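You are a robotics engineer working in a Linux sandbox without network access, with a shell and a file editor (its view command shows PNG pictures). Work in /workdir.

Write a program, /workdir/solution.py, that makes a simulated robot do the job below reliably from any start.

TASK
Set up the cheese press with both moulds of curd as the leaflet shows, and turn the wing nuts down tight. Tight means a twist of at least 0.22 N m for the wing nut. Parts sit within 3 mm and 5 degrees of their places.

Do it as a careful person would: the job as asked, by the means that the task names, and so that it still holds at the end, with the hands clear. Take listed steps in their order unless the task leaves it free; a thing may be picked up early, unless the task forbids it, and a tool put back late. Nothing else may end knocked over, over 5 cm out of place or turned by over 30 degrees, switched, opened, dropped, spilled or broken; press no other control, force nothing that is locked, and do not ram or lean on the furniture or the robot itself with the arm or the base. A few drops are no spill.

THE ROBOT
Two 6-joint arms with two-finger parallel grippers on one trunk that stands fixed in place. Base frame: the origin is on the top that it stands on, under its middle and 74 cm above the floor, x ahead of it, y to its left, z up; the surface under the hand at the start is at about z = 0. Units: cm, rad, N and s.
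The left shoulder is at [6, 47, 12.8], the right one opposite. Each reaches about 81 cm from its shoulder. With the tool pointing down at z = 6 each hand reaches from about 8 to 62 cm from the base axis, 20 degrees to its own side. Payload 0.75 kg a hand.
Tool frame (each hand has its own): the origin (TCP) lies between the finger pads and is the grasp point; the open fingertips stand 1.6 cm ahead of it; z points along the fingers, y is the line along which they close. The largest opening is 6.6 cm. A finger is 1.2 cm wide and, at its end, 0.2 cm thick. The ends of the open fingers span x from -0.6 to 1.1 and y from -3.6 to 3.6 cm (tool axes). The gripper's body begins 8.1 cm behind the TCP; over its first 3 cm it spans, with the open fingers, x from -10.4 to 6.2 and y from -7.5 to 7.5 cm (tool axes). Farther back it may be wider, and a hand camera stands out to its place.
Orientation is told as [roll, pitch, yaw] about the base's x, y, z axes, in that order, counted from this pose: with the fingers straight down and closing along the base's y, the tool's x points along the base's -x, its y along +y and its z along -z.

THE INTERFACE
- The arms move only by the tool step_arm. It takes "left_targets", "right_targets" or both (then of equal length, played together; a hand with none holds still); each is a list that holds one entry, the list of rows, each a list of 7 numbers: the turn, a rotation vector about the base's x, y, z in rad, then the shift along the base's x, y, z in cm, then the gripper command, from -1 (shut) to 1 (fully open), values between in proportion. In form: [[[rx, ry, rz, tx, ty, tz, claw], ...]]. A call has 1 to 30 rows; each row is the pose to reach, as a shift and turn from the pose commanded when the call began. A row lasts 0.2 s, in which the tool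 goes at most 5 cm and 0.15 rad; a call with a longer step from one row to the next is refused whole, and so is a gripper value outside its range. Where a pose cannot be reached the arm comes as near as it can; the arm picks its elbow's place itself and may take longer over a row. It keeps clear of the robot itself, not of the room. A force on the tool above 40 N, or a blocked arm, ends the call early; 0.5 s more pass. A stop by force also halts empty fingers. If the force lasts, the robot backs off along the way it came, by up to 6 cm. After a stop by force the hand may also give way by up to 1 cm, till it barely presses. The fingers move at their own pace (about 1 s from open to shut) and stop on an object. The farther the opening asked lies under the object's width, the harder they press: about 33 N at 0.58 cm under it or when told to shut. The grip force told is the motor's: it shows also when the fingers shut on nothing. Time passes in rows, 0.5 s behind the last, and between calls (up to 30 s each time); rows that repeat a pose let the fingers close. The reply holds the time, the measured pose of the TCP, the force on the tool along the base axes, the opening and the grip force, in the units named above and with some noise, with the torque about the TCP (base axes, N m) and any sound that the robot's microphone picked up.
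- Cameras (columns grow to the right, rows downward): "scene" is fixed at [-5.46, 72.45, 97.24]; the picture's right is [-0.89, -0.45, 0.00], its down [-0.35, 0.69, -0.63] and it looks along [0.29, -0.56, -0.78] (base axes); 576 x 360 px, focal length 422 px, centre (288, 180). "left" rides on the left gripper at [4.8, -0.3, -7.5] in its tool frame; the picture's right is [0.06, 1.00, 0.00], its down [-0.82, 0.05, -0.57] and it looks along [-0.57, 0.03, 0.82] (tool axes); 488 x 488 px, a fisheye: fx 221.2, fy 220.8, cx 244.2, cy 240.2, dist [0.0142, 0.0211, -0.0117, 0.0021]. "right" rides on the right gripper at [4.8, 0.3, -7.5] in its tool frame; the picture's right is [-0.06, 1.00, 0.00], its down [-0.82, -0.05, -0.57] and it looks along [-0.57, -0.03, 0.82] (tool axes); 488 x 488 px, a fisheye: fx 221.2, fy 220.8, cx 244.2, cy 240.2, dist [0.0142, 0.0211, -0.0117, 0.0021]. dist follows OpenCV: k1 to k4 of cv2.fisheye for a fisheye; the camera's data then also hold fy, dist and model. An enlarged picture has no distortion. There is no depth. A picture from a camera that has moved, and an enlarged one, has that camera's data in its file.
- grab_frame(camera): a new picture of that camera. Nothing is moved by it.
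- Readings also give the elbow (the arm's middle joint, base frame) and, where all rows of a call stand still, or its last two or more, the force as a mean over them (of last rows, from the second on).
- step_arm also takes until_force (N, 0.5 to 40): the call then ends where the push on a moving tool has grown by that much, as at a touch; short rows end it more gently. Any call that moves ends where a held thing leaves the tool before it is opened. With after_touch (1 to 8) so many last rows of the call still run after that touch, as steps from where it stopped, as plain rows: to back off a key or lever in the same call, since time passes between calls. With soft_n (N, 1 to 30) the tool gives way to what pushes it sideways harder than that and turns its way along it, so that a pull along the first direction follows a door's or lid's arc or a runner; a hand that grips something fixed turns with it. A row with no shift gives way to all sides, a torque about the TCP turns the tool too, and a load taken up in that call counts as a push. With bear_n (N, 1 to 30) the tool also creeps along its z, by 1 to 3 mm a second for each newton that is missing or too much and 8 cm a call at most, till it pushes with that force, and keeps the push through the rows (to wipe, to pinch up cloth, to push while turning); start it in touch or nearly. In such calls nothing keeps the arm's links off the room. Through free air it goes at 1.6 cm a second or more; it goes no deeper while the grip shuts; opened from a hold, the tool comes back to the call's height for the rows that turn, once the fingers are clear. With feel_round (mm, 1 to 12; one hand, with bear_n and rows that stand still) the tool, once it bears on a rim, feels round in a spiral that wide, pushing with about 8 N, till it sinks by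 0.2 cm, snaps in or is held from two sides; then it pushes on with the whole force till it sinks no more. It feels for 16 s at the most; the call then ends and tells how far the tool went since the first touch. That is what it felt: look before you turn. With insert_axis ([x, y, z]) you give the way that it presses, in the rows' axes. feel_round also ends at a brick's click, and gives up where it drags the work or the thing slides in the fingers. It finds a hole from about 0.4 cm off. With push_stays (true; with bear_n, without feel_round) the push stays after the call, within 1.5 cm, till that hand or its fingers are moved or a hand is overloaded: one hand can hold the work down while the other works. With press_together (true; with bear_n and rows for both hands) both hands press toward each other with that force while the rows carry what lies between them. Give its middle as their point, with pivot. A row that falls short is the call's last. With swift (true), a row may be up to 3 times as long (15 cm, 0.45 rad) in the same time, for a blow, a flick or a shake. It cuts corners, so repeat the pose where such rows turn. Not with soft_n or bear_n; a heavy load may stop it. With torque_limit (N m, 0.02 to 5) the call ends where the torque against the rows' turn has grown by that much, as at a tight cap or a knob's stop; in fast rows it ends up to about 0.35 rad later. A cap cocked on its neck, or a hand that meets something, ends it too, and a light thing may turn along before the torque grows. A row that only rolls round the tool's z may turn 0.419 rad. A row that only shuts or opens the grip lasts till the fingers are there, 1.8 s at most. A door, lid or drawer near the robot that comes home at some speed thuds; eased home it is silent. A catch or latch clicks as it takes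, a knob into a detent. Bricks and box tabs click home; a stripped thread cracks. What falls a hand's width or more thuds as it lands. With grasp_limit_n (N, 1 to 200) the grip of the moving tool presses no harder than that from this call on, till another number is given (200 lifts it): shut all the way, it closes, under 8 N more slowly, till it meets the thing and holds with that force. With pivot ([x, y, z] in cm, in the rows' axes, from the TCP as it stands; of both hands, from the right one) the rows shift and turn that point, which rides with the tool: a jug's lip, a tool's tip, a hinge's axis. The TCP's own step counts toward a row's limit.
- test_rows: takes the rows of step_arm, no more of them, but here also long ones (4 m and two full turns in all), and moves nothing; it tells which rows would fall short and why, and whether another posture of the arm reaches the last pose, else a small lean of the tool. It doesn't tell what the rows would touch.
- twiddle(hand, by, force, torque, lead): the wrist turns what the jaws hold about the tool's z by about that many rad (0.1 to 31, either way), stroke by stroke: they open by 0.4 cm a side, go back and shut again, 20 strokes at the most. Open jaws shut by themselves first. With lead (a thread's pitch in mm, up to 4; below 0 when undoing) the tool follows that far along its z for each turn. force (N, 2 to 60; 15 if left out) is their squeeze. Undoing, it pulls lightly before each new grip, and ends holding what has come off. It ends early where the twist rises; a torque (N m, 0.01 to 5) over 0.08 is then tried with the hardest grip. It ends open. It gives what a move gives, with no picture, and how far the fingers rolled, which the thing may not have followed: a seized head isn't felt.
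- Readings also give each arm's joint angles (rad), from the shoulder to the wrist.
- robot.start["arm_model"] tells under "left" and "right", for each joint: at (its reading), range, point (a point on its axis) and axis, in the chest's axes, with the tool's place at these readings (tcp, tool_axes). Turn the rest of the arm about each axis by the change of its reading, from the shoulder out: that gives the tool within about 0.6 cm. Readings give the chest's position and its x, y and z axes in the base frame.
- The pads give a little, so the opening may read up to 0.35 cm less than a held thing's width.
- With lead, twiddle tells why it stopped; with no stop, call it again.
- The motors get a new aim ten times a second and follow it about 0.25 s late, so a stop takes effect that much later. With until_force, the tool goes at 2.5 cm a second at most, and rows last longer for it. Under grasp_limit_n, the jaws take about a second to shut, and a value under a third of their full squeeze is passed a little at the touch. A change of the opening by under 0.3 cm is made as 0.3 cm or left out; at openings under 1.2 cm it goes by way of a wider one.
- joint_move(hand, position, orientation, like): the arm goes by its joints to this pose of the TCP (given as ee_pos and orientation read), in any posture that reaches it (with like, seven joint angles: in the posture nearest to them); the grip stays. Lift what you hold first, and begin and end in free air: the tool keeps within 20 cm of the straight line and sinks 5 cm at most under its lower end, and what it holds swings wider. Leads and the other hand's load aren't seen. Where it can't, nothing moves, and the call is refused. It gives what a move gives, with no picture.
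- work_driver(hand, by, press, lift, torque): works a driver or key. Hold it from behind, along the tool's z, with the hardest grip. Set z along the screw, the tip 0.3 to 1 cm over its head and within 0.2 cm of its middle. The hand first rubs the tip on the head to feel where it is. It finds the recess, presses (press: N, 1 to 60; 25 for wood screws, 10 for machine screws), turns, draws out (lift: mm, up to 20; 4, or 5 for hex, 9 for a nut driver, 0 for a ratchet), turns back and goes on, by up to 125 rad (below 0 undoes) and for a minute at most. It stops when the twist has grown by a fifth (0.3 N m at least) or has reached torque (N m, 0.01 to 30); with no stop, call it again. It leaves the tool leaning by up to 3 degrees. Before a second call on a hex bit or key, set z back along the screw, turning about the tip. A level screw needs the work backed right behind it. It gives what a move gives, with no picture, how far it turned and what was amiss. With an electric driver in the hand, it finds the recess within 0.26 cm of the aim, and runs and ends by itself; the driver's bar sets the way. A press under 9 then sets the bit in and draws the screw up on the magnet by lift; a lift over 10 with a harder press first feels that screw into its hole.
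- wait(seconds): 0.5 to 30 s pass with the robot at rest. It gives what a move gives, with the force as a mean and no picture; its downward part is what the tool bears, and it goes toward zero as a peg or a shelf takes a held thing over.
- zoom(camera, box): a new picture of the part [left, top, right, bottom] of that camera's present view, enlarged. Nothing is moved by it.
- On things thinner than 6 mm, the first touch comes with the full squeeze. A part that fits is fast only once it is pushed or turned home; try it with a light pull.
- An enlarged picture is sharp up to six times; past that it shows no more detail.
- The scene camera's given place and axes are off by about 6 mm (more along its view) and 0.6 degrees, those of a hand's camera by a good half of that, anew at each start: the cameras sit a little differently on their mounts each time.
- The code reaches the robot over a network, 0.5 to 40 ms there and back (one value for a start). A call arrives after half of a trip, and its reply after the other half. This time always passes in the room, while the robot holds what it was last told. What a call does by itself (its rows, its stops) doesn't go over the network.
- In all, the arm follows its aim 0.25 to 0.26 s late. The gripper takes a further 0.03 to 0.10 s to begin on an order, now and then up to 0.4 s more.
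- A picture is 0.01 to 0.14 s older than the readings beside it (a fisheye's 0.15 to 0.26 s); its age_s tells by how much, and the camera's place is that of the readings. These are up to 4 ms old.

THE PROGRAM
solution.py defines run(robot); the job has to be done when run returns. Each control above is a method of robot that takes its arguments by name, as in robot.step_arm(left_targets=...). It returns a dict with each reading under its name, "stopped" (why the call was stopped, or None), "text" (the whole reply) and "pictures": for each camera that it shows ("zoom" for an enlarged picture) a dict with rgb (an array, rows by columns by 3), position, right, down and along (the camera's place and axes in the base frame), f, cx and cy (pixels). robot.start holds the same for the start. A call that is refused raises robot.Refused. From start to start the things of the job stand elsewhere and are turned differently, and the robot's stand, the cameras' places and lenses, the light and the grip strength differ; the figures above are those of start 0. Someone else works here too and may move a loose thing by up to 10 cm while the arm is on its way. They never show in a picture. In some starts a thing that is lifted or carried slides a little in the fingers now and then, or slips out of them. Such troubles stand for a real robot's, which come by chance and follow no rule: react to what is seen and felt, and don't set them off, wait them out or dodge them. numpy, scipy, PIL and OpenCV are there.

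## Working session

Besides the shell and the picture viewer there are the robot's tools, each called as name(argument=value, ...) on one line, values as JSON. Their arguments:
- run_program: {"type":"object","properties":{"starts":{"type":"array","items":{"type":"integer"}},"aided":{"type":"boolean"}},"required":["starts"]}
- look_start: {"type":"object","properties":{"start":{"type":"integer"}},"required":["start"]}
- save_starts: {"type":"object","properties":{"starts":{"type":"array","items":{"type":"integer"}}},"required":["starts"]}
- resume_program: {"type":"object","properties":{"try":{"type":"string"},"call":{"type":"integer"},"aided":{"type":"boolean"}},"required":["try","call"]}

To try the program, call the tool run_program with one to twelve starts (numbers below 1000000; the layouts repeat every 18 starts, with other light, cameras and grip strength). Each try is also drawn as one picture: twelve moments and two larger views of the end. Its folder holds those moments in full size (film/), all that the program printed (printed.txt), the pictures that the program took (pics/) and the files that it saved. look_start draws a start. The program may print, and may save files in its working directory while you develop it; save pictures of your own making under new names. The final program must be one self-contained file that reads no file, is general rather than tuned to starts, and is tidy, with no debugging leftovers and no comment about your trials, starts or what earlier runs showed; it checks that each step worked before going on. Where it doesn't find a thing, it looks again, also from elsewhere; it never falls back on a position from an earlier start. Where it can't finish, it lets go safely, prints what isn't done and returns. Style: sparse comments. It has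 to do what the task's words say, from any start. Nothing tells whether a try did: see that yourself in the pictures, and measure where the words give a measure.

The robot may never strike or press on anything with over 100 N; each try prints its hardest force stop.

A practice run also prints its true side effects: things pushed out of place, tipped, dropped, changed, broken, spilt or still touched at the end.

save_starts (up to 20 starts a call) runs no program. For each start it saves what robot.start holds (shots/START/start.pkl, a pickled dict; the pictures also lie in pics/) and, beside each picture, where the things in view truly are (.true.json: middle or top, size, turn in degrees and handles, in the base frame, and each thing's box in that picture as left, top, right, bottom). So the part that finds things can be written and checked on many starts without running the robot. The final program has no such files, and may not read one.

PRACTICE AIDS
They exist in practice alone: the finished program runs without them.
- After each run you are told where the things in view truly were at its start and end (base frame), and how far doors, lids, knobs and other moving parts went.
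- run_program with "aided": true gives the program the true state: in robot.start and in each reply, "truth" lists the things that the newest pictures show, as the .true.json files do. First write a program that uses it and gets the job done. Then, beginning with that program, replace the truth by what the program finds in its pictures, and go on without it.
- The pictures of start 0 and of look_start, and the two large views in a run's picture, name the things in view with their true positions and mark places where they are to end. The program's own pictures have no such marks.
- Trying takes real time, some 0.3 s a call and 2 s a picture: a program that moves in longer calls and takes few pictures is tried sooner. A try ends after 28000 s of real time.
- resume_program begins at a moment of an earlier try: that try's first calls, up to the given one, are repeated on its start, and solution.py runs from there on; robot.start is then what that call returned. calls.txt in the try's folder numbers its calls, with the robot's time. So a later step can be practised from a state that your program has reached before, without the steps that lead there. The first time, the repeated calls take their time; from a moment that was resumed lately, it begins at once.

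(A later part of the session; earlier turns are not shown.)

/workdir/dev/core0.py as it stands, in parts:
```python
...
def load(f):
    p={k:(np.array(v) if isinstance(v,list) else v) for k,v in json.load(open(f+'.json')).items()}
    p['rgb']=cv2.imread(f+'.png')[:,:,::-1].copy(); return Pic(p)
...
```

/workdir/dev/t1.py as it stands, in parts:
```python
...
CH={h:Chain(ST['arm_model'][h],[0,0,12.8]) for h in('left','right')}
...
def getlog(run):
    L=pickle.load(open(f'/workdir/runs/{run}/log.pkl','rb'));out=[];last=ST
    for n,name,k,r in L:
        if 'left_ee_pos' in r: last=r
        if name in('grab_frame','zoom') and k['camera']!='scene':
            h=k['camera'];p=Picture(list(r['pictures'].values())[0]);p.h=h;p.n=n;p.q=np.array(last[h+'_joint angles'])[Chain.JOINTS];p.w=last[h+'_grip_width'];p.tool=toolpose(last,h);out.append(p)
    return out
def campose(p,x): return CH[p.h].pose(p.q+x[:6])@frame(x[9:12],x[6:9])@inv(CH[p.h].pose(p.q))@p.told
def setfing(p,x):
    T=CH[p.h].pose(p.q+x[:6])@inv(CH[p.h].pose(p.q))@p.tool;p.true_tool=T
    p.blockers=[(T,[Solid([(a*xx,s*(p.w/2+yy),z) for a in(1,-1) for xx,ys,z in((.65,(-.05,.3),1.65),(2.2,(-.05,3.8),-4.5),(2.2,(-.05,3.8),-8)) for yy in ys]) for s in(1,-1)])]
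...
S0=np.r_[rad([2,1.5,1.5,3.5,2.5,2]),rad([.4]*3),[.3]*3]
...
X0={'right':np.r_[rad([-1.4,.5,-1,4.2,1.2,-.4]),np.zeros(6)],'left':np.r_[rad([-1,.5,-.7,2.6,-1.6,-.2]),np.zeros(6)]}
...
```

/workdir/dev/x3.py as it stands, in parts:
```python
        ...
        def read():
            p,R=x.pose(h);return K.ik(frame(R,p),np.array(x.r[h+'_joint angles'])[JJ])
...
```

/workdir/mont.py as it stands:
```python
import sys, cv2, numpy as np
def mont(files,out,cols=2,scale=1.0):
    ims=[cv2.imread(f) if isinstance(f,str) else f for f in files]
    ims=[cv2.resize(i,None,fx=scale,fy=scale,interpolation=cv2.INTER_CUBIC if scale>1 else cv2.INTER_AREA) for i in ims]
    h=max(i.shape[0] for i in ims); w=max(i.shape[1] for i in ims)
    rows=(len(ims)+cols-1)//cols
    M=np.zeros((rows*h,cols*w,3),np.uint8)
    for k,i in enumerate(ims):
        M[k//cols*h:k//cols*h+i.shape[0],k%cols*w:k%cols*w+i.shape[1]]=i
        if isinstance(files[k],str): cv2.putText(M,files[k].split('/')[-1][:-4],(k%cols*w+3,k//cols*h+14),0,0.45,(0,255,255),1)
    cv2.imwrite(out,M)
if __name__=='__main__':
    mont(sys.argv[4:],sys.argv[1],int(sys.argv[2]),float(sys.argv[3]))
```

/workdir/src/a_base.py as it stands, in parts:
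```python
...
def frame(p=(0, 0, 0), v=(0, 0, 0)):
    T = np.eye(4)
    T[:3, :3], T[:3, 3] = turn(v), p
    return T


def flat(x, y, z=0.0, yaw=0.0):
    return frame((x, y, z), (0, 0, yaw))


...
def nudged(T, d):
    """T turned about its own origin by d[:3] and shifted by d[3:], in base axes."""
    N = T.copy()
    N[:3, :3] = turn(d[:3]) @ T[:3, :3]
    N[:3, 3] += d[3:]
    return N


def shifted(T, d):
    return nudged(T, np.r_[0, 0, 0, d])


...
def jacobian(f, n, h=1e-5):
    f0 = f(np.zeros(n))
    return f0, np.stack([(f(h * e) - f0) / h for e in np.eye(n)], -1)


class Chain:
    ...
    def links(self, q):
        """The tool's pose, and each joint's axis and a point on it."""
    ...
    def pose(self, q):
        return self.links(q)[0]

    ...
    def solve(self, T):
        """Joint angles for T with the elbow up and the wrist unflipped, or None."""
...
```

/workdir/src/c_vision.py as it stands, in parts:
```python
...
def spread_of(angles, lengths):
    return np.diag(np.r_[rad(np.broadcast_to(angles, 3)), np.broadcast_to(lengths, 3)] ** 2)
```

```bash
cd /workdir; cat > dev/t2.py <<'E'
exec(open('/workdir/dev/t1.py').read().split("if __name__")[0])
data={}
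for key,runs in ((7,('004_start7','005_start7')),(25,('004_start25',)),(43,('004_start43',)),(61,('005_start61',))):
    D=[]
    for run in runs:
        pics=[p for p in getlog(run) if p.dist is not None]
        pics=pics[:52] if run<'005' else pics[6:16]+pics[22:32]
        for p in pics:
            x=X0[p.h];p.pose=campose(p,x);setfing(p,x)
            T0=flat(*({'right':[24.9,-4.6],'left':[26,-5.3]}[p.h]),0,np.pi/2)
            _,G=jacobian(lambda d:gap(p.pose@inv(nudged(p.pose,d))@T0,T0),6)
            T,cov,share,n=fit(p,PRESS,T0,G@spread_of(1.5,1)@G.T,(10,8,6,4,3,2.5,2,1.5,1.5,1.5))
            if share>.7 and n>120: D.append(dict(h=p.h,q=p.q,told=p.told,pose=p.pose,T=T,cov=cov,share=share,n=p.n,run=run))
    data[key]=D;print(key,len(D),np.mean([d['share'] for d in D]))
pickle.dump(data,open('/workdir/tmp/caldata.pkl','wb'))
E
python3 dev/t2.py; cat > dev/t3.py <<'E'
exec(open('/workdir/dev/t1.py').read().split("if __name__")[0])
data=pickle.load(open('/workdir/tmp/caldata.pkl','rb'))
def grav(h,q):
    T,ax,pt=CH[h].links(q)
    ms=[(1,(pt[1]+pt[2])/2,0.6),(2,(pt[2]+pt[4])/2,.9),(4,(pt[4]+pt[5])/2,.4),(5,(pt[5]+T[:3,3])/2,.6)]
    return np.array([sum(m*ax[j]@np.cross(c-pt[j],[0,0,-.0981]) for k,c,m in ms if k>=j) for j in range(6)])
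def run(D,use,show=False):
    N=12+6+6+3+3
    sig=np.r_[S0*np.r_[[3]*6,[1]*6],np.r_[rad([1,1,.001]),1,1,1]*(1 if 'base' in use else 1e-4),np.ones(6)*(.02 if 'gain' in use else 1e-6),np.ones(3)*(.01 if 'sag' in use else 1e-7),np.ones(3)*(.5 if 'len' in use else 1e-5)]
    sig=np.r_[sig,sig,3,3,.05 if 'yaw' in use else 1e-5];x0=np.r_[X0['right'],np.zeros(N-12),X0['left'],np.zeros(N-12),25.3,-5.2,np.pi/2]
    for d in D:
        d['g']=grav(d['h'],d['q']);d['L']=np.linalg.cholesky(inv(d['cov']+spread_of(.03,.015))).T;d['X']=inv(CH[d['h']].pose(d['q']))@d['told']
    def res1(d,y,pr):
        q=d['q']+y[:6]+y[18:24]*(d['q']-[1.1,.2,1.3,0,1.6,0])+np.r_[0,y[24]*d['g'][1],y[25]*d['g'][2],0,y[26]*d['g'][4],0]
        T,ax,pt=CH[d['h']].links(q)
        for k,(a,b) in enumerate(((1,2),(2,4))): T=shifted(T,y[27+k]*(pt[b]-pt[a])/30)
        B=frame(CH[d['h']].shoulder);C=B@frame(y[15:18],y[12:15])@inv(B)@T@frame(y[9:12],y[6:9])@d['X']
        return gap(d['T'],d['pose']@inv(C)@flat(pr[0],pr[1],0,pr[2]))
    x=x0.copy()
    for it in range(4):
        H=np.diag(sig**-2.);b=-(x-x0)/sig**2;R=[];E=[]
        for d in D:
            o=0 if d['h']=='right' else N;idx=np.r_[o:o+N,2*N:2*N+3]
            e,J=jacobian(lambda v:res1(d,(x[idx]+v)[:N],(x[idx]+v)[N:]),N+3)
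            r=d['L']@e;J=d['L']@J;w=1/(1+r@r/40);R.append(r@r);E.append(np.r_[np.degrees(e[:3]),e[3:]])
            H[np.ix_(idx,idx)]+=w*J.T@J;b[idx]-=w*J.T@r
        x+=np.linalg.solve(H,b)
    print(use,'chi2 med %.1f mean %.1f'%(np.median(R),np.mean(R)),'rms',np.std(E,0),'press',x[-3:-1],np.degrees(x[-1:]))
    for o in(0,N):
        y=x[o:o+N];print('    off',np.degrees(y[:6]),'mount',np.degrees(y[6:9]),y[9:12],*(['base',np.degrees(y[12:14]),y[15:18]] if 'base' in use else []),*(['gain',y[18:24]*100] if 'gain' in use else []),*(['sag',np.degrees(y[24:27])] if 'sag' in use else []),*(['len',y[27:29]] if 'len' in use else []))
    return np.array(E),R
if __name__=='__main__':
  for use in((),('yaw',),('base',),('gain',),('sag',),('len',),('base','gain','sag','len')): run(data[7],use)
  for k in(25,43,61): run(data[k],())
E
python3 dev/t3.py
```

```text
7 71 0.8921867833081045
25 50 0.8955458077342249
43 51 0.9041360689188364
61 20 0.8685005234058141
() chi2 med 41.1 mean 64.3 rms [0.28 0.25 0.12 0.1  0.11 0.1 ] press [25.06 -4.91] [90.]
    off [-1.75  0.35  0.02  4.11  0.79 -0.78] mount [ 0.2  -0.35 -0.  ] [-0.06 -0.04  0.34]
    off [-0.18 -0.53  0.96  2.75 -1.78  0.58] mount [-0.24 -0.07 -0.  ] [ 0.15 -0.11 -0.2 ]
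('yaw',) chi2 med 25.5 mean 43.8 rms [0.27 0.22 0.14 0.08 0.08 0.09] press [25.26 -5.11] [89.31]
    off [-2.14  0.17  0.17  4.21  0.83 -0.55] mount [ 0.28 -0.39 -0.  ] [-0.06  0.    0.4 ]
    off [-0.23 -0.08  0.61  2.55 -1.85 -0.02] mount [-0.03 -0.12 -0.  ] [ 0.13 -0.01 -0.38]
('base',) chi2 med 4.6 mean 16.4 rms [0.18 0.2  0.08 0.03 0.07 0.06] press [25.25 -4.98] [90.]
    off [-1.36  0.4  -0.49  4.37  1.2  -0.48] mount [ 0.25 -0.22 -0.  ] [-0.14  0.01  0.22] base [ 0.09 -0.33] [ 0.53 -0.36 -0.54]
    off [-0.89  0.52 -0.24  2.96 -1.64 -0.05] mount [ 0.    0.01 -0.  ] [ 0.04 -0.01 -0.57] base [-0.14 -0.63] [-0.53  0.33 -0.52]
('gain',) chi2 med 14.8 mean 38.1 rms [0.23 0.34 0.16 0.05 0.08 0.09] press [25.   -4.43] [90.]
    off [-1.48  0.85 -0.63  4.22  0.74 -0.58] mount [ 0.27 -0.23 -0.  ] [-0.12  0.    0.32] gain [-0.57 -0.65 -0.18  0.06 -0.25 -0.  ]
    off [-0.46 -2.16  1.77  2.72 -1.32  0.37] mount [-0.2   0.05 -0.  ] [ 0.04 -0.07  0.6 ] gain [ 1.72  0.42 -1.54 -2.75 -2.13 -0.09]
('sag',) chi2 med 27.2 mean 57.2 rms [0.25 0.23 0.12 0.1  0.1  0.08] press [24.98 -4.77] [90.]
    off [-1.62  0.35  0.97  4.16  0.84 -0.69] mount [ 0.23 -0.29 -0.  ] [-0.09 -0.01  0.42] sag [ 0.   -0.27  0.66]
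    off [-0.14 -2.48  1.48  2.78 -2.22  0.58] mount [-0.3   0.03 -0.  ] [ 0.12 -0.11 -0.15] sag [0.18 0.09 0.25]
('len',) chi2 med 24.5 mean 38.1 rms [0.2  0.25 0.14 0.07 0.08 0.09] press [24.95 -4.69] [90.]
    off [-1.55  0.44 -0.2   4.18  0.75 -0.64] mount [ 0.23 -0.25 -0.  ] [-0.11 -0.01  0.29] len [-0.11  0.01]
    off [-0.19 -0.19  0.65  2.82 -2.28  0.43] mount [-0.23  0.21 -0.  ] [-0.02 -0.07 -0.64] len [-0.46 -0.54]
('base', 'gain', 'sag', 'len') chi2 med 5.0 mean 12.5 rms [0.18 0.2  0.09 0.03 0.05 0.06] press [25.21 -4.94] [90.]
    off [-1.36  0.79 -0.61  4.36  1.2  -0.49] mount [ 0.25 -0.23 -0.  ] [-0.13  0.01  0.21] base [ 0.11 -0.32] [ 0.51 -0.27 -0.5 ] gain [0.12 0.92 0.11 0.16 0.08 0.04] sag [-0.07  0.05  0.06] len [-0.07  0.03]
    off [-0.87  0.49 -0.84  2.92 -1.48 -0.03] mount [ 0.03  0.01 -0.  ] [ 0.02  0.   -0.53] base [-0.24 -0.64] [-0.5   0.24 -0.75] gain [ 0.24  0.29 -0.55 -0.21 -0.43 -0.08] sag [-0.05  0.21 -0.48] len [0.06 0.03]
() chi2 med 17.6 mean 32.5 rms [0.26 0.33 0.08 0.06 0.08 0.1 ] press [24.87 -4.8 ] [90.]
    off [-1.5   0.37 -0.49  4.19  1.17 -0.69] mount [ 0.06 -0.35 -0.  ] [-0.17 -0.21  0.49]
    off [ 0.08 -1.09  0.34  2.66 -0.94  0.75] mount [-0.07 -0.06 -0.  ] [ 0.08 -0.26  1.27]
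() chi2 med 27.6 mean 56.4 rms [0.25 0.24 0.13 0.06 0.16 0.12] press [24.92 -4.9 ] [90.]
    off [-1.54  0.28 -0.76  4.07  1.45 -0.09] mount [0.1  0.04 0.  ] [0.3  0.1  0.67]
    off [ 0.07 -0.96  0.29  2.43 -1.12  0.75] mount [-0.05 -0.06 -0.  ] [0.02 0.35 1.23]
() chi2 med 37.3 mean 111.3 rms [0.29 0.31 0.16 0.09 0.19 0.1 ] press [25.16 -4.94] [90.]
    off [-1.97  0.31  0.12  4.17  0.62 -0.55] mount [ 0.26  0.02 -0.  ] [ 0.45  0.19 -0.28]
    off [-0.24  0.27  0.25  2.74 -1.51  0.27] mount [-0.36 -0.22 -0.  ] [ 0.54 -0.29 -0.17]
```

```bash
cd /workdir; cat > dev/t4.py <<'E'
exec(open('/workdir/dev/t1.py').read().split("if __name__")[0])
pics=[p for p in getlog('005_start7') if p.dist is None and p.h=='right']
ims=[]
for p in (pics[0],pics[2],pics[4]):
    im=np.clip((p.rgb/255)**.6*255,0,255).astype(np.uint8)[100:400,:,::-1]
    im=cv2.resize(im,None,fx=1.3,fy=1.3,interpolation=cv2.INTER_CUBIC);ims.append(im);print(p.w,p.focal,p.centre)
mont(ims,'/workdir/tmp/a.png',3)
E
python3 dev/t4.py
```

```text
6.61 [412.1 412.1] [244.3 244.3]
3.3 [412.1 412.1] [244.3 244.3]
0.39 [412.1 412.1] [244.3 244.3]
```

View /workdir/tmp/a.png

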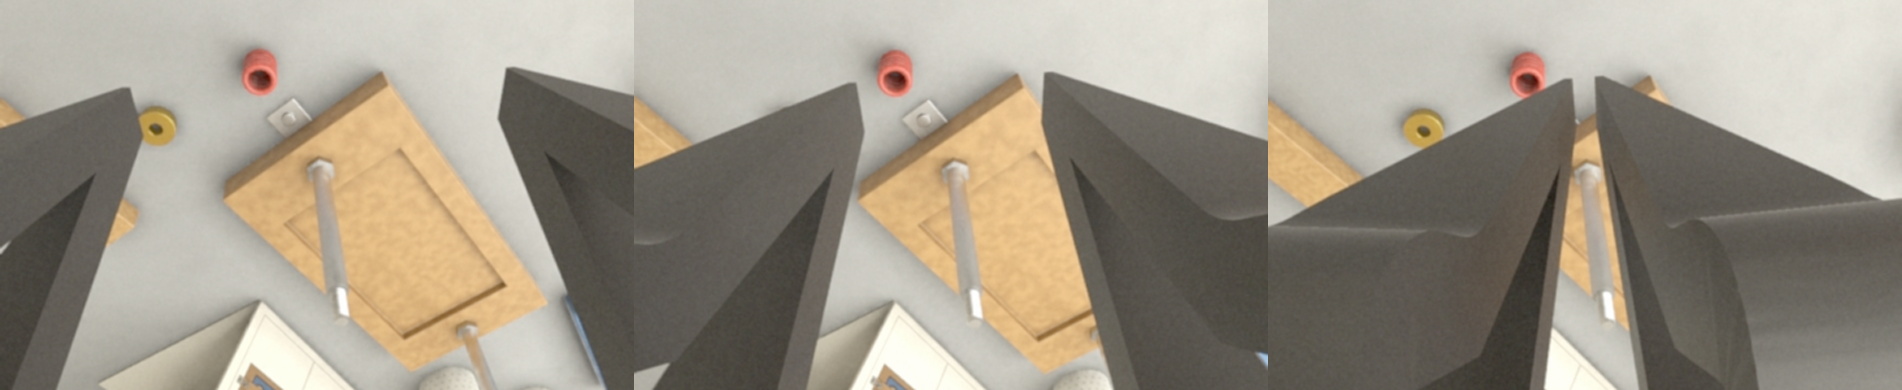

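```bash
cd /workdir && ls -la . src dev runs tmp | head -120 && cat src/a_base.py
```

```text
.:
total 56
drwxr-xr-x  9 agent agent 4096 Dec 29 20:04 .
drwxr-xr-x 22 root  root  4096 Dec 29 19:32 ..
drwxr-xr-x  2 agent agent 4096 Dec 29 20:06 dev
-rw-r--r--  1 agent agent  749 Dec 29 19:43 mont.py
-rw-r--r--  1 agent agent  760 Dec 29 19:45 ortho.py
drwxr-xr-x  2 agent agent 4096 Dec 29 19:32 pics
-rw-r--r--  1 agent agent  690 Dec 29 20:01 plot.py
drwxr-xr-x 10 agent agent 4096 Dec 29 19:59 runs
drwxr-xr-x 20 agent agent 4096 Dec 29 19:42 shots
-rw-r--r--  1 agent agent 5480 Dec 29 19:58 solution.py
drwxr-xr-x  2 agent agent 4096 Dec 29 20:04 src
drwxr-xr-x  3 agent agent 4096 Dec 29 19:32 start0
drwxr-xr-x  2 agent agent 4096 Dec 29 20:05 tmp

dev:
total 72
drwxr-xr-x 2 agent agent 4096 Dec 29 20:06 .
drwxr-xr-x 9 agent agent 4096 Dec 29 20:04 ..
-rw-r--r-- 1 agent agent 2776 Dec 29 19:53 cal1.py
-rw-r--r-- 1 agent agent 2060 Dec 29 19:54 cal2.py
-rw-r--r-- 1 agent agent  448 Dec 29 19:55 cal3.py
-rw-r--r-- 1 agent agent 2093 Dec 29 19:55 cal4.py
-rw-r--r-- 1 agent agent 1747 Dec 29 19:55 cal5.py
-rw-r--r-- 1 agent agent 3479 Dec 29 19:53 core0.py
-rw-r--r-- 1 agent agent 1824 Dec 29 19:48 geo1.py
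-rw-r--r-- 1 agent agent 3500 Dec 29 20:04 t1.py
-rw-r--r-- 1 agent agent  920 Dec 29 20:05 t2.py
-rw-r--r-- 1 agent agent 2482 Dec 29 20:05 t3.py
-rw-r--r-- 1 agent agent  403 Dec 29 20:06 t4.py
-rw-r--r-- 1 agent agent 1241 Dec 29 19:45 x1.py
-rw-r--r-- 1 agent agent 1442 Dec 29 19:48 x2.py
-rw-r--r-- 1 agent agent 2292 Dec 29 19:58 x3.py
-rw-r--r-- 1 agent agent  935 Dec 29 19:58 x_kin.py
-rw-r--r-- 1 agent agent 2253 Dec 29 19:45 x_lib.py

runs:
total 40
drwxr-xr-x 10 agent agent 4096 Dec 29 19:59 .
drwxr-xr-x  9 agent agent 4096 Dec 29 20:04 ..
drwxr-xr-x  4 agent agent 4096 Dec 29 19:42 002_start0
drwxr-xr-x  4 agent agent 4096 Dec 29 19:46 003_start7
drwxr-xr-x  4 agent agent 4096 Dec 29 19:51 004_start25
drwxr-xr-x  4 agent agent 4096 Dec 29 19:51 004_start43
drwxr-xr-x  4 agent agent 4096 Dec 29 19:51 004_start7
drwxr-xr-x  4 agent agent 4096 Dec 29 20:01 005_start4
drwxr-xr-x  4 agent agent 4096 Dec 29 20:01 005_start61
drwxr-xr-x  4 agent agent 4096 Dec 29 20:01 005_start7

src:
total 28
drwxr-xr-x 2 agent agent 4096 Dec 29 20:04 .
drwxr-xr-x 9 agent agent 4096 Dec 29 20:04 ..
-rw-r--r-- 1 agent agent 4334 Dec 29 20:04 a_base.py
-rw-r--r-- 1 agent agent 3631 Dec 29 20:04 b_shapes.py
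-rw-r--r-- 1 agent agent 6493 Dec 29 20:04 c_vision.py

tmp:
total 2740
drwxr-xr-x 2 agent agent    4096 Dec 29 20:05 .
drwxr-xr-x 9 agent agent    4096 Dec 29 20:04 ..
-rw-r--r-- 1 agent agent  121581 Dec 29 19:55 004_start25.pkl
-rw-r--r-- 1 agent agent  121462 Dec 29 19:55 004_start43.pkl
-rw-r--r-- 1 agent agent  121432 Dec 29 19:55 004_start7.pkl
-rw-r--r-- 1 agent agent  795040 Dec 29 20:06 a.png
-rw-r--r-- 1 agent agent 1442000 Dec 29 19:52 b.png
-rw-r--r-- 1 agent agent  179381 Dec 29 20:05 caldata.pkl
-rw-r--r-- 1 agent agent    3188 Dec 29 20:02 xl.py
"""Assemble the cheese press with two arms, guided by the hand cameras."""
import itertools

import cv2
import numpy as np
from scipy.spatial import ConvexHull
from scipy.spatial.transform import Rotation

inv, norm, rad = np.linalg.inv, np.linalg.norm, np.radians
UP = np.array([0.0, 0.0, 1.0])


class Trouble(Exception):
    """A step did not work; it may be tried again."""


# ---------------------------------------------------------------- poses

def turn(v):
    return Rotation.from_rotvec(v).as_matrix()


def frame(p=(0, 0, 0), v=(0, 0, 0)):
    T = np.eye(4)
    T[:3, :3], T[:3, 3] = turn(v), p
    return T


def flat(x, y, z=0.0, yaw=0.0):
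    return frame((x, y, z), (0, 0, yaw))


def apply(T, P):
    return np.asarray(P) @ T[:3, :3].T + T[:3, 3]


def nudged(T, d):
    """T turned about its own origin by d[:3] and shifted by d[3:], in base axes."""
    N = T.copy()
    N[:3, :3] = turn(d[:3]) @ T[:3, :3]
    N[:3, 3] += d[3:]
    return N


def shifted(T, d):
    return nudged(T, np.r_[0, 0, 0, d])


def gap(A, B):
    """The nudge that takes B to A."""
    return np.r_[Rotation.from_matrix(A[:3, :3] @ B[:3, :3].T).as_rotvec(), A[:3, 3] - B[:3, 3]]


def yaw_of(T):
    return np.arctan2(T[1, 0], T[0, 0])


def tilt_of(T):
    return np.arccos(np.clip(T[2, 2], -1, 1))


def wrap(a, period=2 * np.pi):
    return (a + period / 2) % period - period / 2


def hand_pose(p, yaw, lean=0.0):
    """Fingers down, turned by yaw and leaning about their closing line, away from the camera."""
    return frame(p, (0, 0, yaw)) @ frame(v=(0, np.pi - lean, 0))


def jacobian(f, n, h=1e-5):
    f0 = f(np.zeros(n))
    return f0, np.stack([(f(h * e) - f0) / h for e in np.eye(n)], -1)


class Chain:
    """Kinematics of one arm."""
    JOINTS = [0, 1, 3, 4, 5, 6]

    def __init__(self, model, chest):
        self.chest = frame(chest)
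        self.at, self.range, self.points, axes = (
            np.array(model[k], float)[self.JOINTS] for k in ("at", "range", "point", "axis"))
        self.axes = axes / norm(axes, axis=1, keepdims=True)
        self.tool = frame(model["tcp"], Rotation.from_matrix(np.array(model["tool_axes"]).T).as_rotvec())
        self.shoulder = apply(self.chest, self.points[1])

    def links(self, q):
        """The tool's pose, and each joint's axis and a point on it."""
        T, axes, points = self.chest, [], []
        for R, w, p in zip(turn(self.axes * (q - self.at)[:, None]), self.axes, self.points):
            axes.append(T[:3, :3] @ w)
            points.append(apply(T, p))
            step = np.eye(4)
            step[:3, :3], step[:3, 3] = R, p - R @ p
            T = T @ step
        return T @ self.tool, np.array(axes), np.array(points)

    def pose(self, q):
        return self.links(q)[0]

    def motion(self, q):
        T, axes, points = self.links(q)
        return T, np.r_[axes.T, np.cross(axes, T[:3, 3] - points).T]

    def refine(self, T, q):
        for _ in range(14):
            A, J = self.motion(q)
            d = gap(T, A)
            if norm(d) < 1e-4:
                return q
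            step = np.linalg.lstsq(J, d, rcond=1e-5)[0]
            q = q + step * min(1, 0.5 / np.abs(step).max())
        return None

    def solve(self, T):
        """Joint angles for T with the elbow up and the wrist unflipped, or None."""
        wrist = apply(T, apply(inv(self.tool), self.points[4])) - self.shoulder
        upper, fore = (norm(self.points[b] - self.points[a]) for a, b in ((1, 2), (2, 4)))
        span = norm(wrist)
        if span > 0.995 * (upper + fore):
            return None
        bend = np.arccos(np.clip((span ** 2 - upper ** 2 - fore ** 2) / (2 * upper * fore), -1, 1))
        bearing = np.arctan2(wrist[1], wrist[0])
        raised = np.arctan2(norm(wrist[:2]), wrist[2]) - bend / 2
        roll = wrap(np.arctan2(-T[0, 1], T[1, 1]) - bearing)
        q = np.array([bearing * np.sign(self.axes[0, 2]), raised, bend, 0, np.pi - raised - bend, 0])
        q[4] -= np.arcsin(np.clip(T[:2, 2] @ wrist[:2] / norm(wrist[:2]), -1, 1))
        q[5] = roll * np.sign(self.axes[5] @ -self.tool[:3, 2])
        q = self.refine(T, q)
        return q if q is not None and q[2] > 0 else None

    def within(self, q, margin=0.06):
        return bool(np.all(q > self.range[:, 0] + margin) and np.all(q < self.range[:, 1] - margin))
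```

```bash
cd /workdir && cat src/b_shapes.py src/c_vision.py
```

```text
# ---------------------------------------------------------------- shapes

class Solid:
    """A convex body."""

    def __init__(self, corners):
        self.corners = np.array(corners, float)
        self.planes = np.unique(ConvexHull(self.corners).equations.round(5), axis=0)

    def outside(self, P):
        """About how far each point lies outside."""
        return (P @ self.planes[:, :3].T + self.planes[:, 3]).max(-1)

    def hides(self, eye, P, grow):
        a = self.planes[:, :3] @ eye + self.planes[:, 3] - grow
        b = P @ self.planes[:, :3].T + self.planes[:, 3] - grow
        t = a / np.where(np.abs(a - b) < 1e-9, 1e-9, a - b)
        enter = np.where(b < a, t, 0).max(1).clip(0)
        leave = np.where(b < a, 1, t).min(1).clip(None, 1)
        return enter < leave


def block(x, y, z):
    """A box; a single number stands for a span to both sides."""
    return Solid(list(itertools.product(*((-s, s) if np.isscalar(s) else s for s in (x, y, z)))))


def drum(r, z0, z1, at=(0, 0)):
    a = np.arange(20) * np.pi / 10
    return Solid([(at[0] + r * np.cos(t), at[1] + r * np.sin(t), z) for t in a for z in (z0, z1)])


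def line(a, b, n):
    """Points on an edge, each with the edge's direction."""
    a, b = np.array(a, float), np.array(b, float)
    t = (np.arange(n)[:, None] + 0.75) / (n + 0.5)
    return np.c_[a + t * (b - a), np.tile((b - a) / norm(b - a), (n, 1))]


def circle(r, z, n, at=(0, 0)):
    a = (np.arange(n) + 0.5) * 2 * np.pi / n
    return np.c_[at[0] + r * np.cos(a), at[1] + r * np.sin(a), np.full(n, z), -np.sin(a), np.cos(a), 0 * a]


def oblong(x, y, z, per_cm, corner=0.0):
    nx, ny = int(2 * x * per_cm), int(2 * y * per_cm)
    return np.vstack([line((corner - x, s * y, z), (x - corner, s * y, z), nx) for s in (1, -1)]
                     + [line((s * x, corner - y, z), (s * x, y - corner, z), ny) for s in (1, -1)])


class Shape:
    """What the cameras know of a thing: sharp edges, round sides, and the solids that hide things."""

    def __init__(self, edges, solids, sides=(), skin=None, colour=None, period=None):
        self.edges, self.solids, self.sides = np.vstack(edges), solids, sides
        self.skin = None if skin is None else skin[:, :3]
        self.colour, self.period = colour, period
        corners = np.vstack([s.corners for s in solids])
        self.radius, self.height = norm(corners[:, :2], axis=1).max(), corners[:, 2].max()

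    def outline(self, eye):
        """The edge points that can be seen from eye, in the thing's own frame."""
        parts = [self.edges]
        for at, r, z0, z1, n in self.sides:
            d = eye[:2] - at
            if norm(d) > r * 1.2:
                for a in np.arctan2(d[1], d[0]) + np.arccos(r / norm(d)) * np.array([1, -1]):
                    x, y = at[0] + r * np.cos(a), at[1] + r * np.sin(a)
                    parts.append(line((x, y, z0), (x, y, z1), n))
        E = np.vstack(parts)
        for solid in self.solids:
            E = E[~solid.hides(eye, E[:, :3], -0.02)]
        return E


AXIS = (0.0, 0.0)
RODS = ((10.8, 0.0), (-10.8, 0.0))
BASE_TOP, SHOULDER, ROD_TIP = 2.0, 13.8, 15.65

PRESS = Shape(
    [oblong(13, 7, BASE_TOP, 1.3), oblong(13, 7, 0, 0.6), oblong(8.65, 5.15, BASE_TOP, 0.9)]
    + [circle(0.28, ROD_TIP, 10, at) for at in RODS],
    [block(13, 7, (0, BASE_TOP))] + [drum(0.57, BASE_TOP, SHOULDER, at) for at in RODS]
    + [drum(0.38, SHOULDER, ROD_TIP - 0.15, at) for at in RODS],
    [(at, 0.585, 4, SHOULDER - 0.2, 14) for at in RODS] + [(at, 0.395, SHOULDER + 0.4, ROD_TIP - 0.3, 4) for at in RODS],
    oblong(12, 6, BASE_TOP, 0.5), "wood", np.pi)


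# ---------------------------------------------------------------- vision

class Picture:
    def __init__(self, data):
        self.rgb = cv2.GaussianBlur(data["rgb"].astype(np.float32), (0, 0), 0.6)
        self.focal = np.array([data["f"], data.get("fy", data["f"])])
        self.centre = np.array([data["cx"], data["cy"]])
        self.dist = data.get("dist")
        axes = np.column_stack([data["right"], data["down"], data["along"]])
        self.told = frame(data["position"], Rotation.from_matrix(axes).as_rotvec())
        self.pose = self.told
        self.blockers = []
        self.tensors = {}

    def pixel(self, P):
        """Where points in the camera's own frame show."""
        if self.dist is None:
            return P[..., :2] / np.maximum(P[..., 2:], 1e-3) * self.focal + self.centre
        r = norm(P[..., :2], axis=-1, keepdims=True) + 1e-9
        t = np.arctan2(r, P[..., 2:])
        return P[..., :2] / r * t * np.polyval([*self.dist[::-1], 1], t * t) * self.focal + self.centre

    def project(self, P):
        return self.pixel(apply(inv(self.pose), P))

    def shows(self, uv, margin=4):
        ok = np.all((uv > margin) & (uv < np.array(self.rgb.shape[1::-1]) - margin), -1)
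        if self.dist is not None:
            ok &= norm(uv - self.centre, axis=-1) < 1.08 * self.focal[0]
        return ok

    def clear(self, P, others=()):
        """Which points are in view, with no finger or other thing before them."""
        ok = self.shows(self.project(P))
        for pose, solids in itertools.chain(self.blockers, others):
            back = inv(pose)
            eye, local = apply(back, self.pose[:3, 3]), apply(back, P)
            for solid in solids:
                ok &= ~solid.hides(eye, local, 0.08) | (solid.outside(local) < 0.08) & ~solid.hides(eye, local, -0.02)
        return ok

    def outline(self, shape, pose, others=()):
        E = shape.outline(apply(inv(pose), self.pose[:3, 3]))
        return E[self.clear(apply(pose, E[:, :3]), others)]

    def normals(self, E, pose):
        """The pixel of each edge point and the edge's normal there."""
        uv = self.project(apply(pose, E[:, :3]))
        t = self.project(apply(pose, E[:, :3] + 0.01 * E[:, 3:])) - uv
        return uv, t[:, ::-1] * (-1, 1) / (norm(t, axis=1, keepdims=True) + 1e-12)

    def scale(self, point):
        """Pixels for one cm at that point."""
        P = apply(inv(self.pose), point)
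        return self.focal[0] / (norm(P) if self.dist is not None else max(P[2], 1.0))

    @staticmethod
    def sample(image, uv):
        uv = (uv - 0.5).astype(np.float32)
        return cv2.remap(image, uv[..., 0], uv[..., 1], cv2.INTER_LINEAR, borderMode=cv2.BORDER_REPLICATE)

    def find_edges(self, uv, n, reach):
        """The likeliest edge along each normal: its offset in pixels and a weight."""
        s = np.arange(-np.ceil(reach) - 1, np.ceil(reach) + 1.1, 0.5)
        path, along = uv[:, None] + s[None, :, None] * n[:, None], (n[:, ::-1] * (1, -1))[:, None]
        colours = sum(self.sample(self.rgb, path + k * along) for k in (-1.2, 0, 1.2)) / 3
        slope = norm(colours[:, 2:] - colours[:, :-2], axis=2)
        a, b, c, s = slope[:, :-2], slope[:, 1:-1], slope[:, 2:], s[2:-2]
        strength = b / (colours[:, 2:-2].mean(2) + 60)
        merit = np.where((b >= a) & (b > c), strength / (strength + 0.06) * np.exp(-0.7 * (s / reach) ** 2), 0)
        i, j = np.arange(len(uv)), merit.argmax(1)
        offset = s[j] + 0.25 * (a - c)[i, j] / np.minimum((a - 2 * b + c)[i, j], -1e-6)
        return offset, np.where(merit[i, j] > 0, np.clip((strength[i, j] - 0.015) / 0.05, 0, 1), 0)

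    def tensor(self, blur):
        """The local direction of edges, whatever their contrast."""
        blur = float(np.clip(2 ** (np.round(2 * np.log2(blur)) / 2), 0.7, 8))
        if blur not in self.tensors:
            image = np.log(cv2.GaussianBlur(self.rgb, (0, 0), 0.5 * blur) + 40)
            gx, gy = (cv2.Sobel(image, cv2.CV_32F, *d, scale=max(1, blur / 2) / 8) for d in ((1, 0), (0, 1)))
            xx, yy, xy = (cv2.GaussianBlur(p.sum(2), (0, 0), 0.6 * blur) for p in (gx * gx, gy * gy, gx * gy))
            self.tensors[blur] = np.dstack([xx - yy, 2 * xy]) / (xx + yy + 8e-4)[..., None]
        return self.tensors[blur]

    def match(self, shape, pose, nudges, blur, others=()):
        """How well the picture's edges run along the shape's, for each nudge of its pose."""
        E = self.outline(shape, pose, others)
        if len(E) < 8:
            return np.full(len(nudges), -1.0)
        E = E[::len(E) // 100 + 1]
        R, back = turn(nudges[:, :3]) @ pose[:3, :3], inv(self.pose)
        P, Q = (apply(back, np.einsum("kij,nj->kni", R, L) + (pose[:3, 3] + nudges[:, 3:])[:, None])
                for L in (E[:, :3], E[:, :3] + 0.01 * E[:, 3:]))
        uv = self.pixel(P)
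        t = self.pixel(Q) - uv
        t /= norm(t, axis=2, keepdims=True) + 1e-12
        S = self.sample(self.tensor(blur), uv)
        return ((S[..., 0] * (t[..., 1] ** 2 - t[..., 0] ** 2) - S[..., 1] * 2 * t[..., 0] * t[..., 1])
                * self.shows(uv)).mean(1)


def fit(picture, shape, pose, spread, reaches=(4, 2.5, 2, 1.5), others=()):
    """Fit a pose to the picture's edges. spread is the covariance of the nudge that is allowed.

    Gives the pose, its covariance, the share of the visible outline that was found, and that outline's size.
    """
    start, prior, cov, share, E = pose, inv(spread), spread, 0.0, []
    grain = max(1.0, (picture.focal[0] / 221) ** 0.5)
    for reach in np.array(reaches) * grain:
        E = picture.outline(shape, pose, others)
        if len(E) < 8:
            return pose, spread, 0.0, len(E)
        uv, n = picture.normals(E, pose)
        offset, weight = picture.find_edges(uv, n, reach)
        _, J = jacobian(lambda d: (picture.project(apply(nudged(pose, d), E[:, :3])) * n).sum(1), 6)
        d, drift = np.zeros(6), gap(pose, start)
        for width in (0.6, 0.4, 0.3, 0.25):
            w = weight / (1 + ((J @ d - offset) / (width * reach)) ** 2) ** 1.5 / (0.45 * reach) ** 2
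            cov = inv(J.T @ (J * w[:, None]) + prior)
            d = cov @ (J.T @ (w * offset) - prior @ drift)
        pose = nudged(pose, d)
        share = np.mean((np.abs(J @ d - offset) < 0.7 * grain) & (weight > 0.1))
    return pose, cov, share, len(E)


def spread_of(angles, lengths):
    return np.diag(np.r_[rad(np.broadcast_to(angles, 3)), np.broadcast_to(lengths, 3)] ** 2)
```

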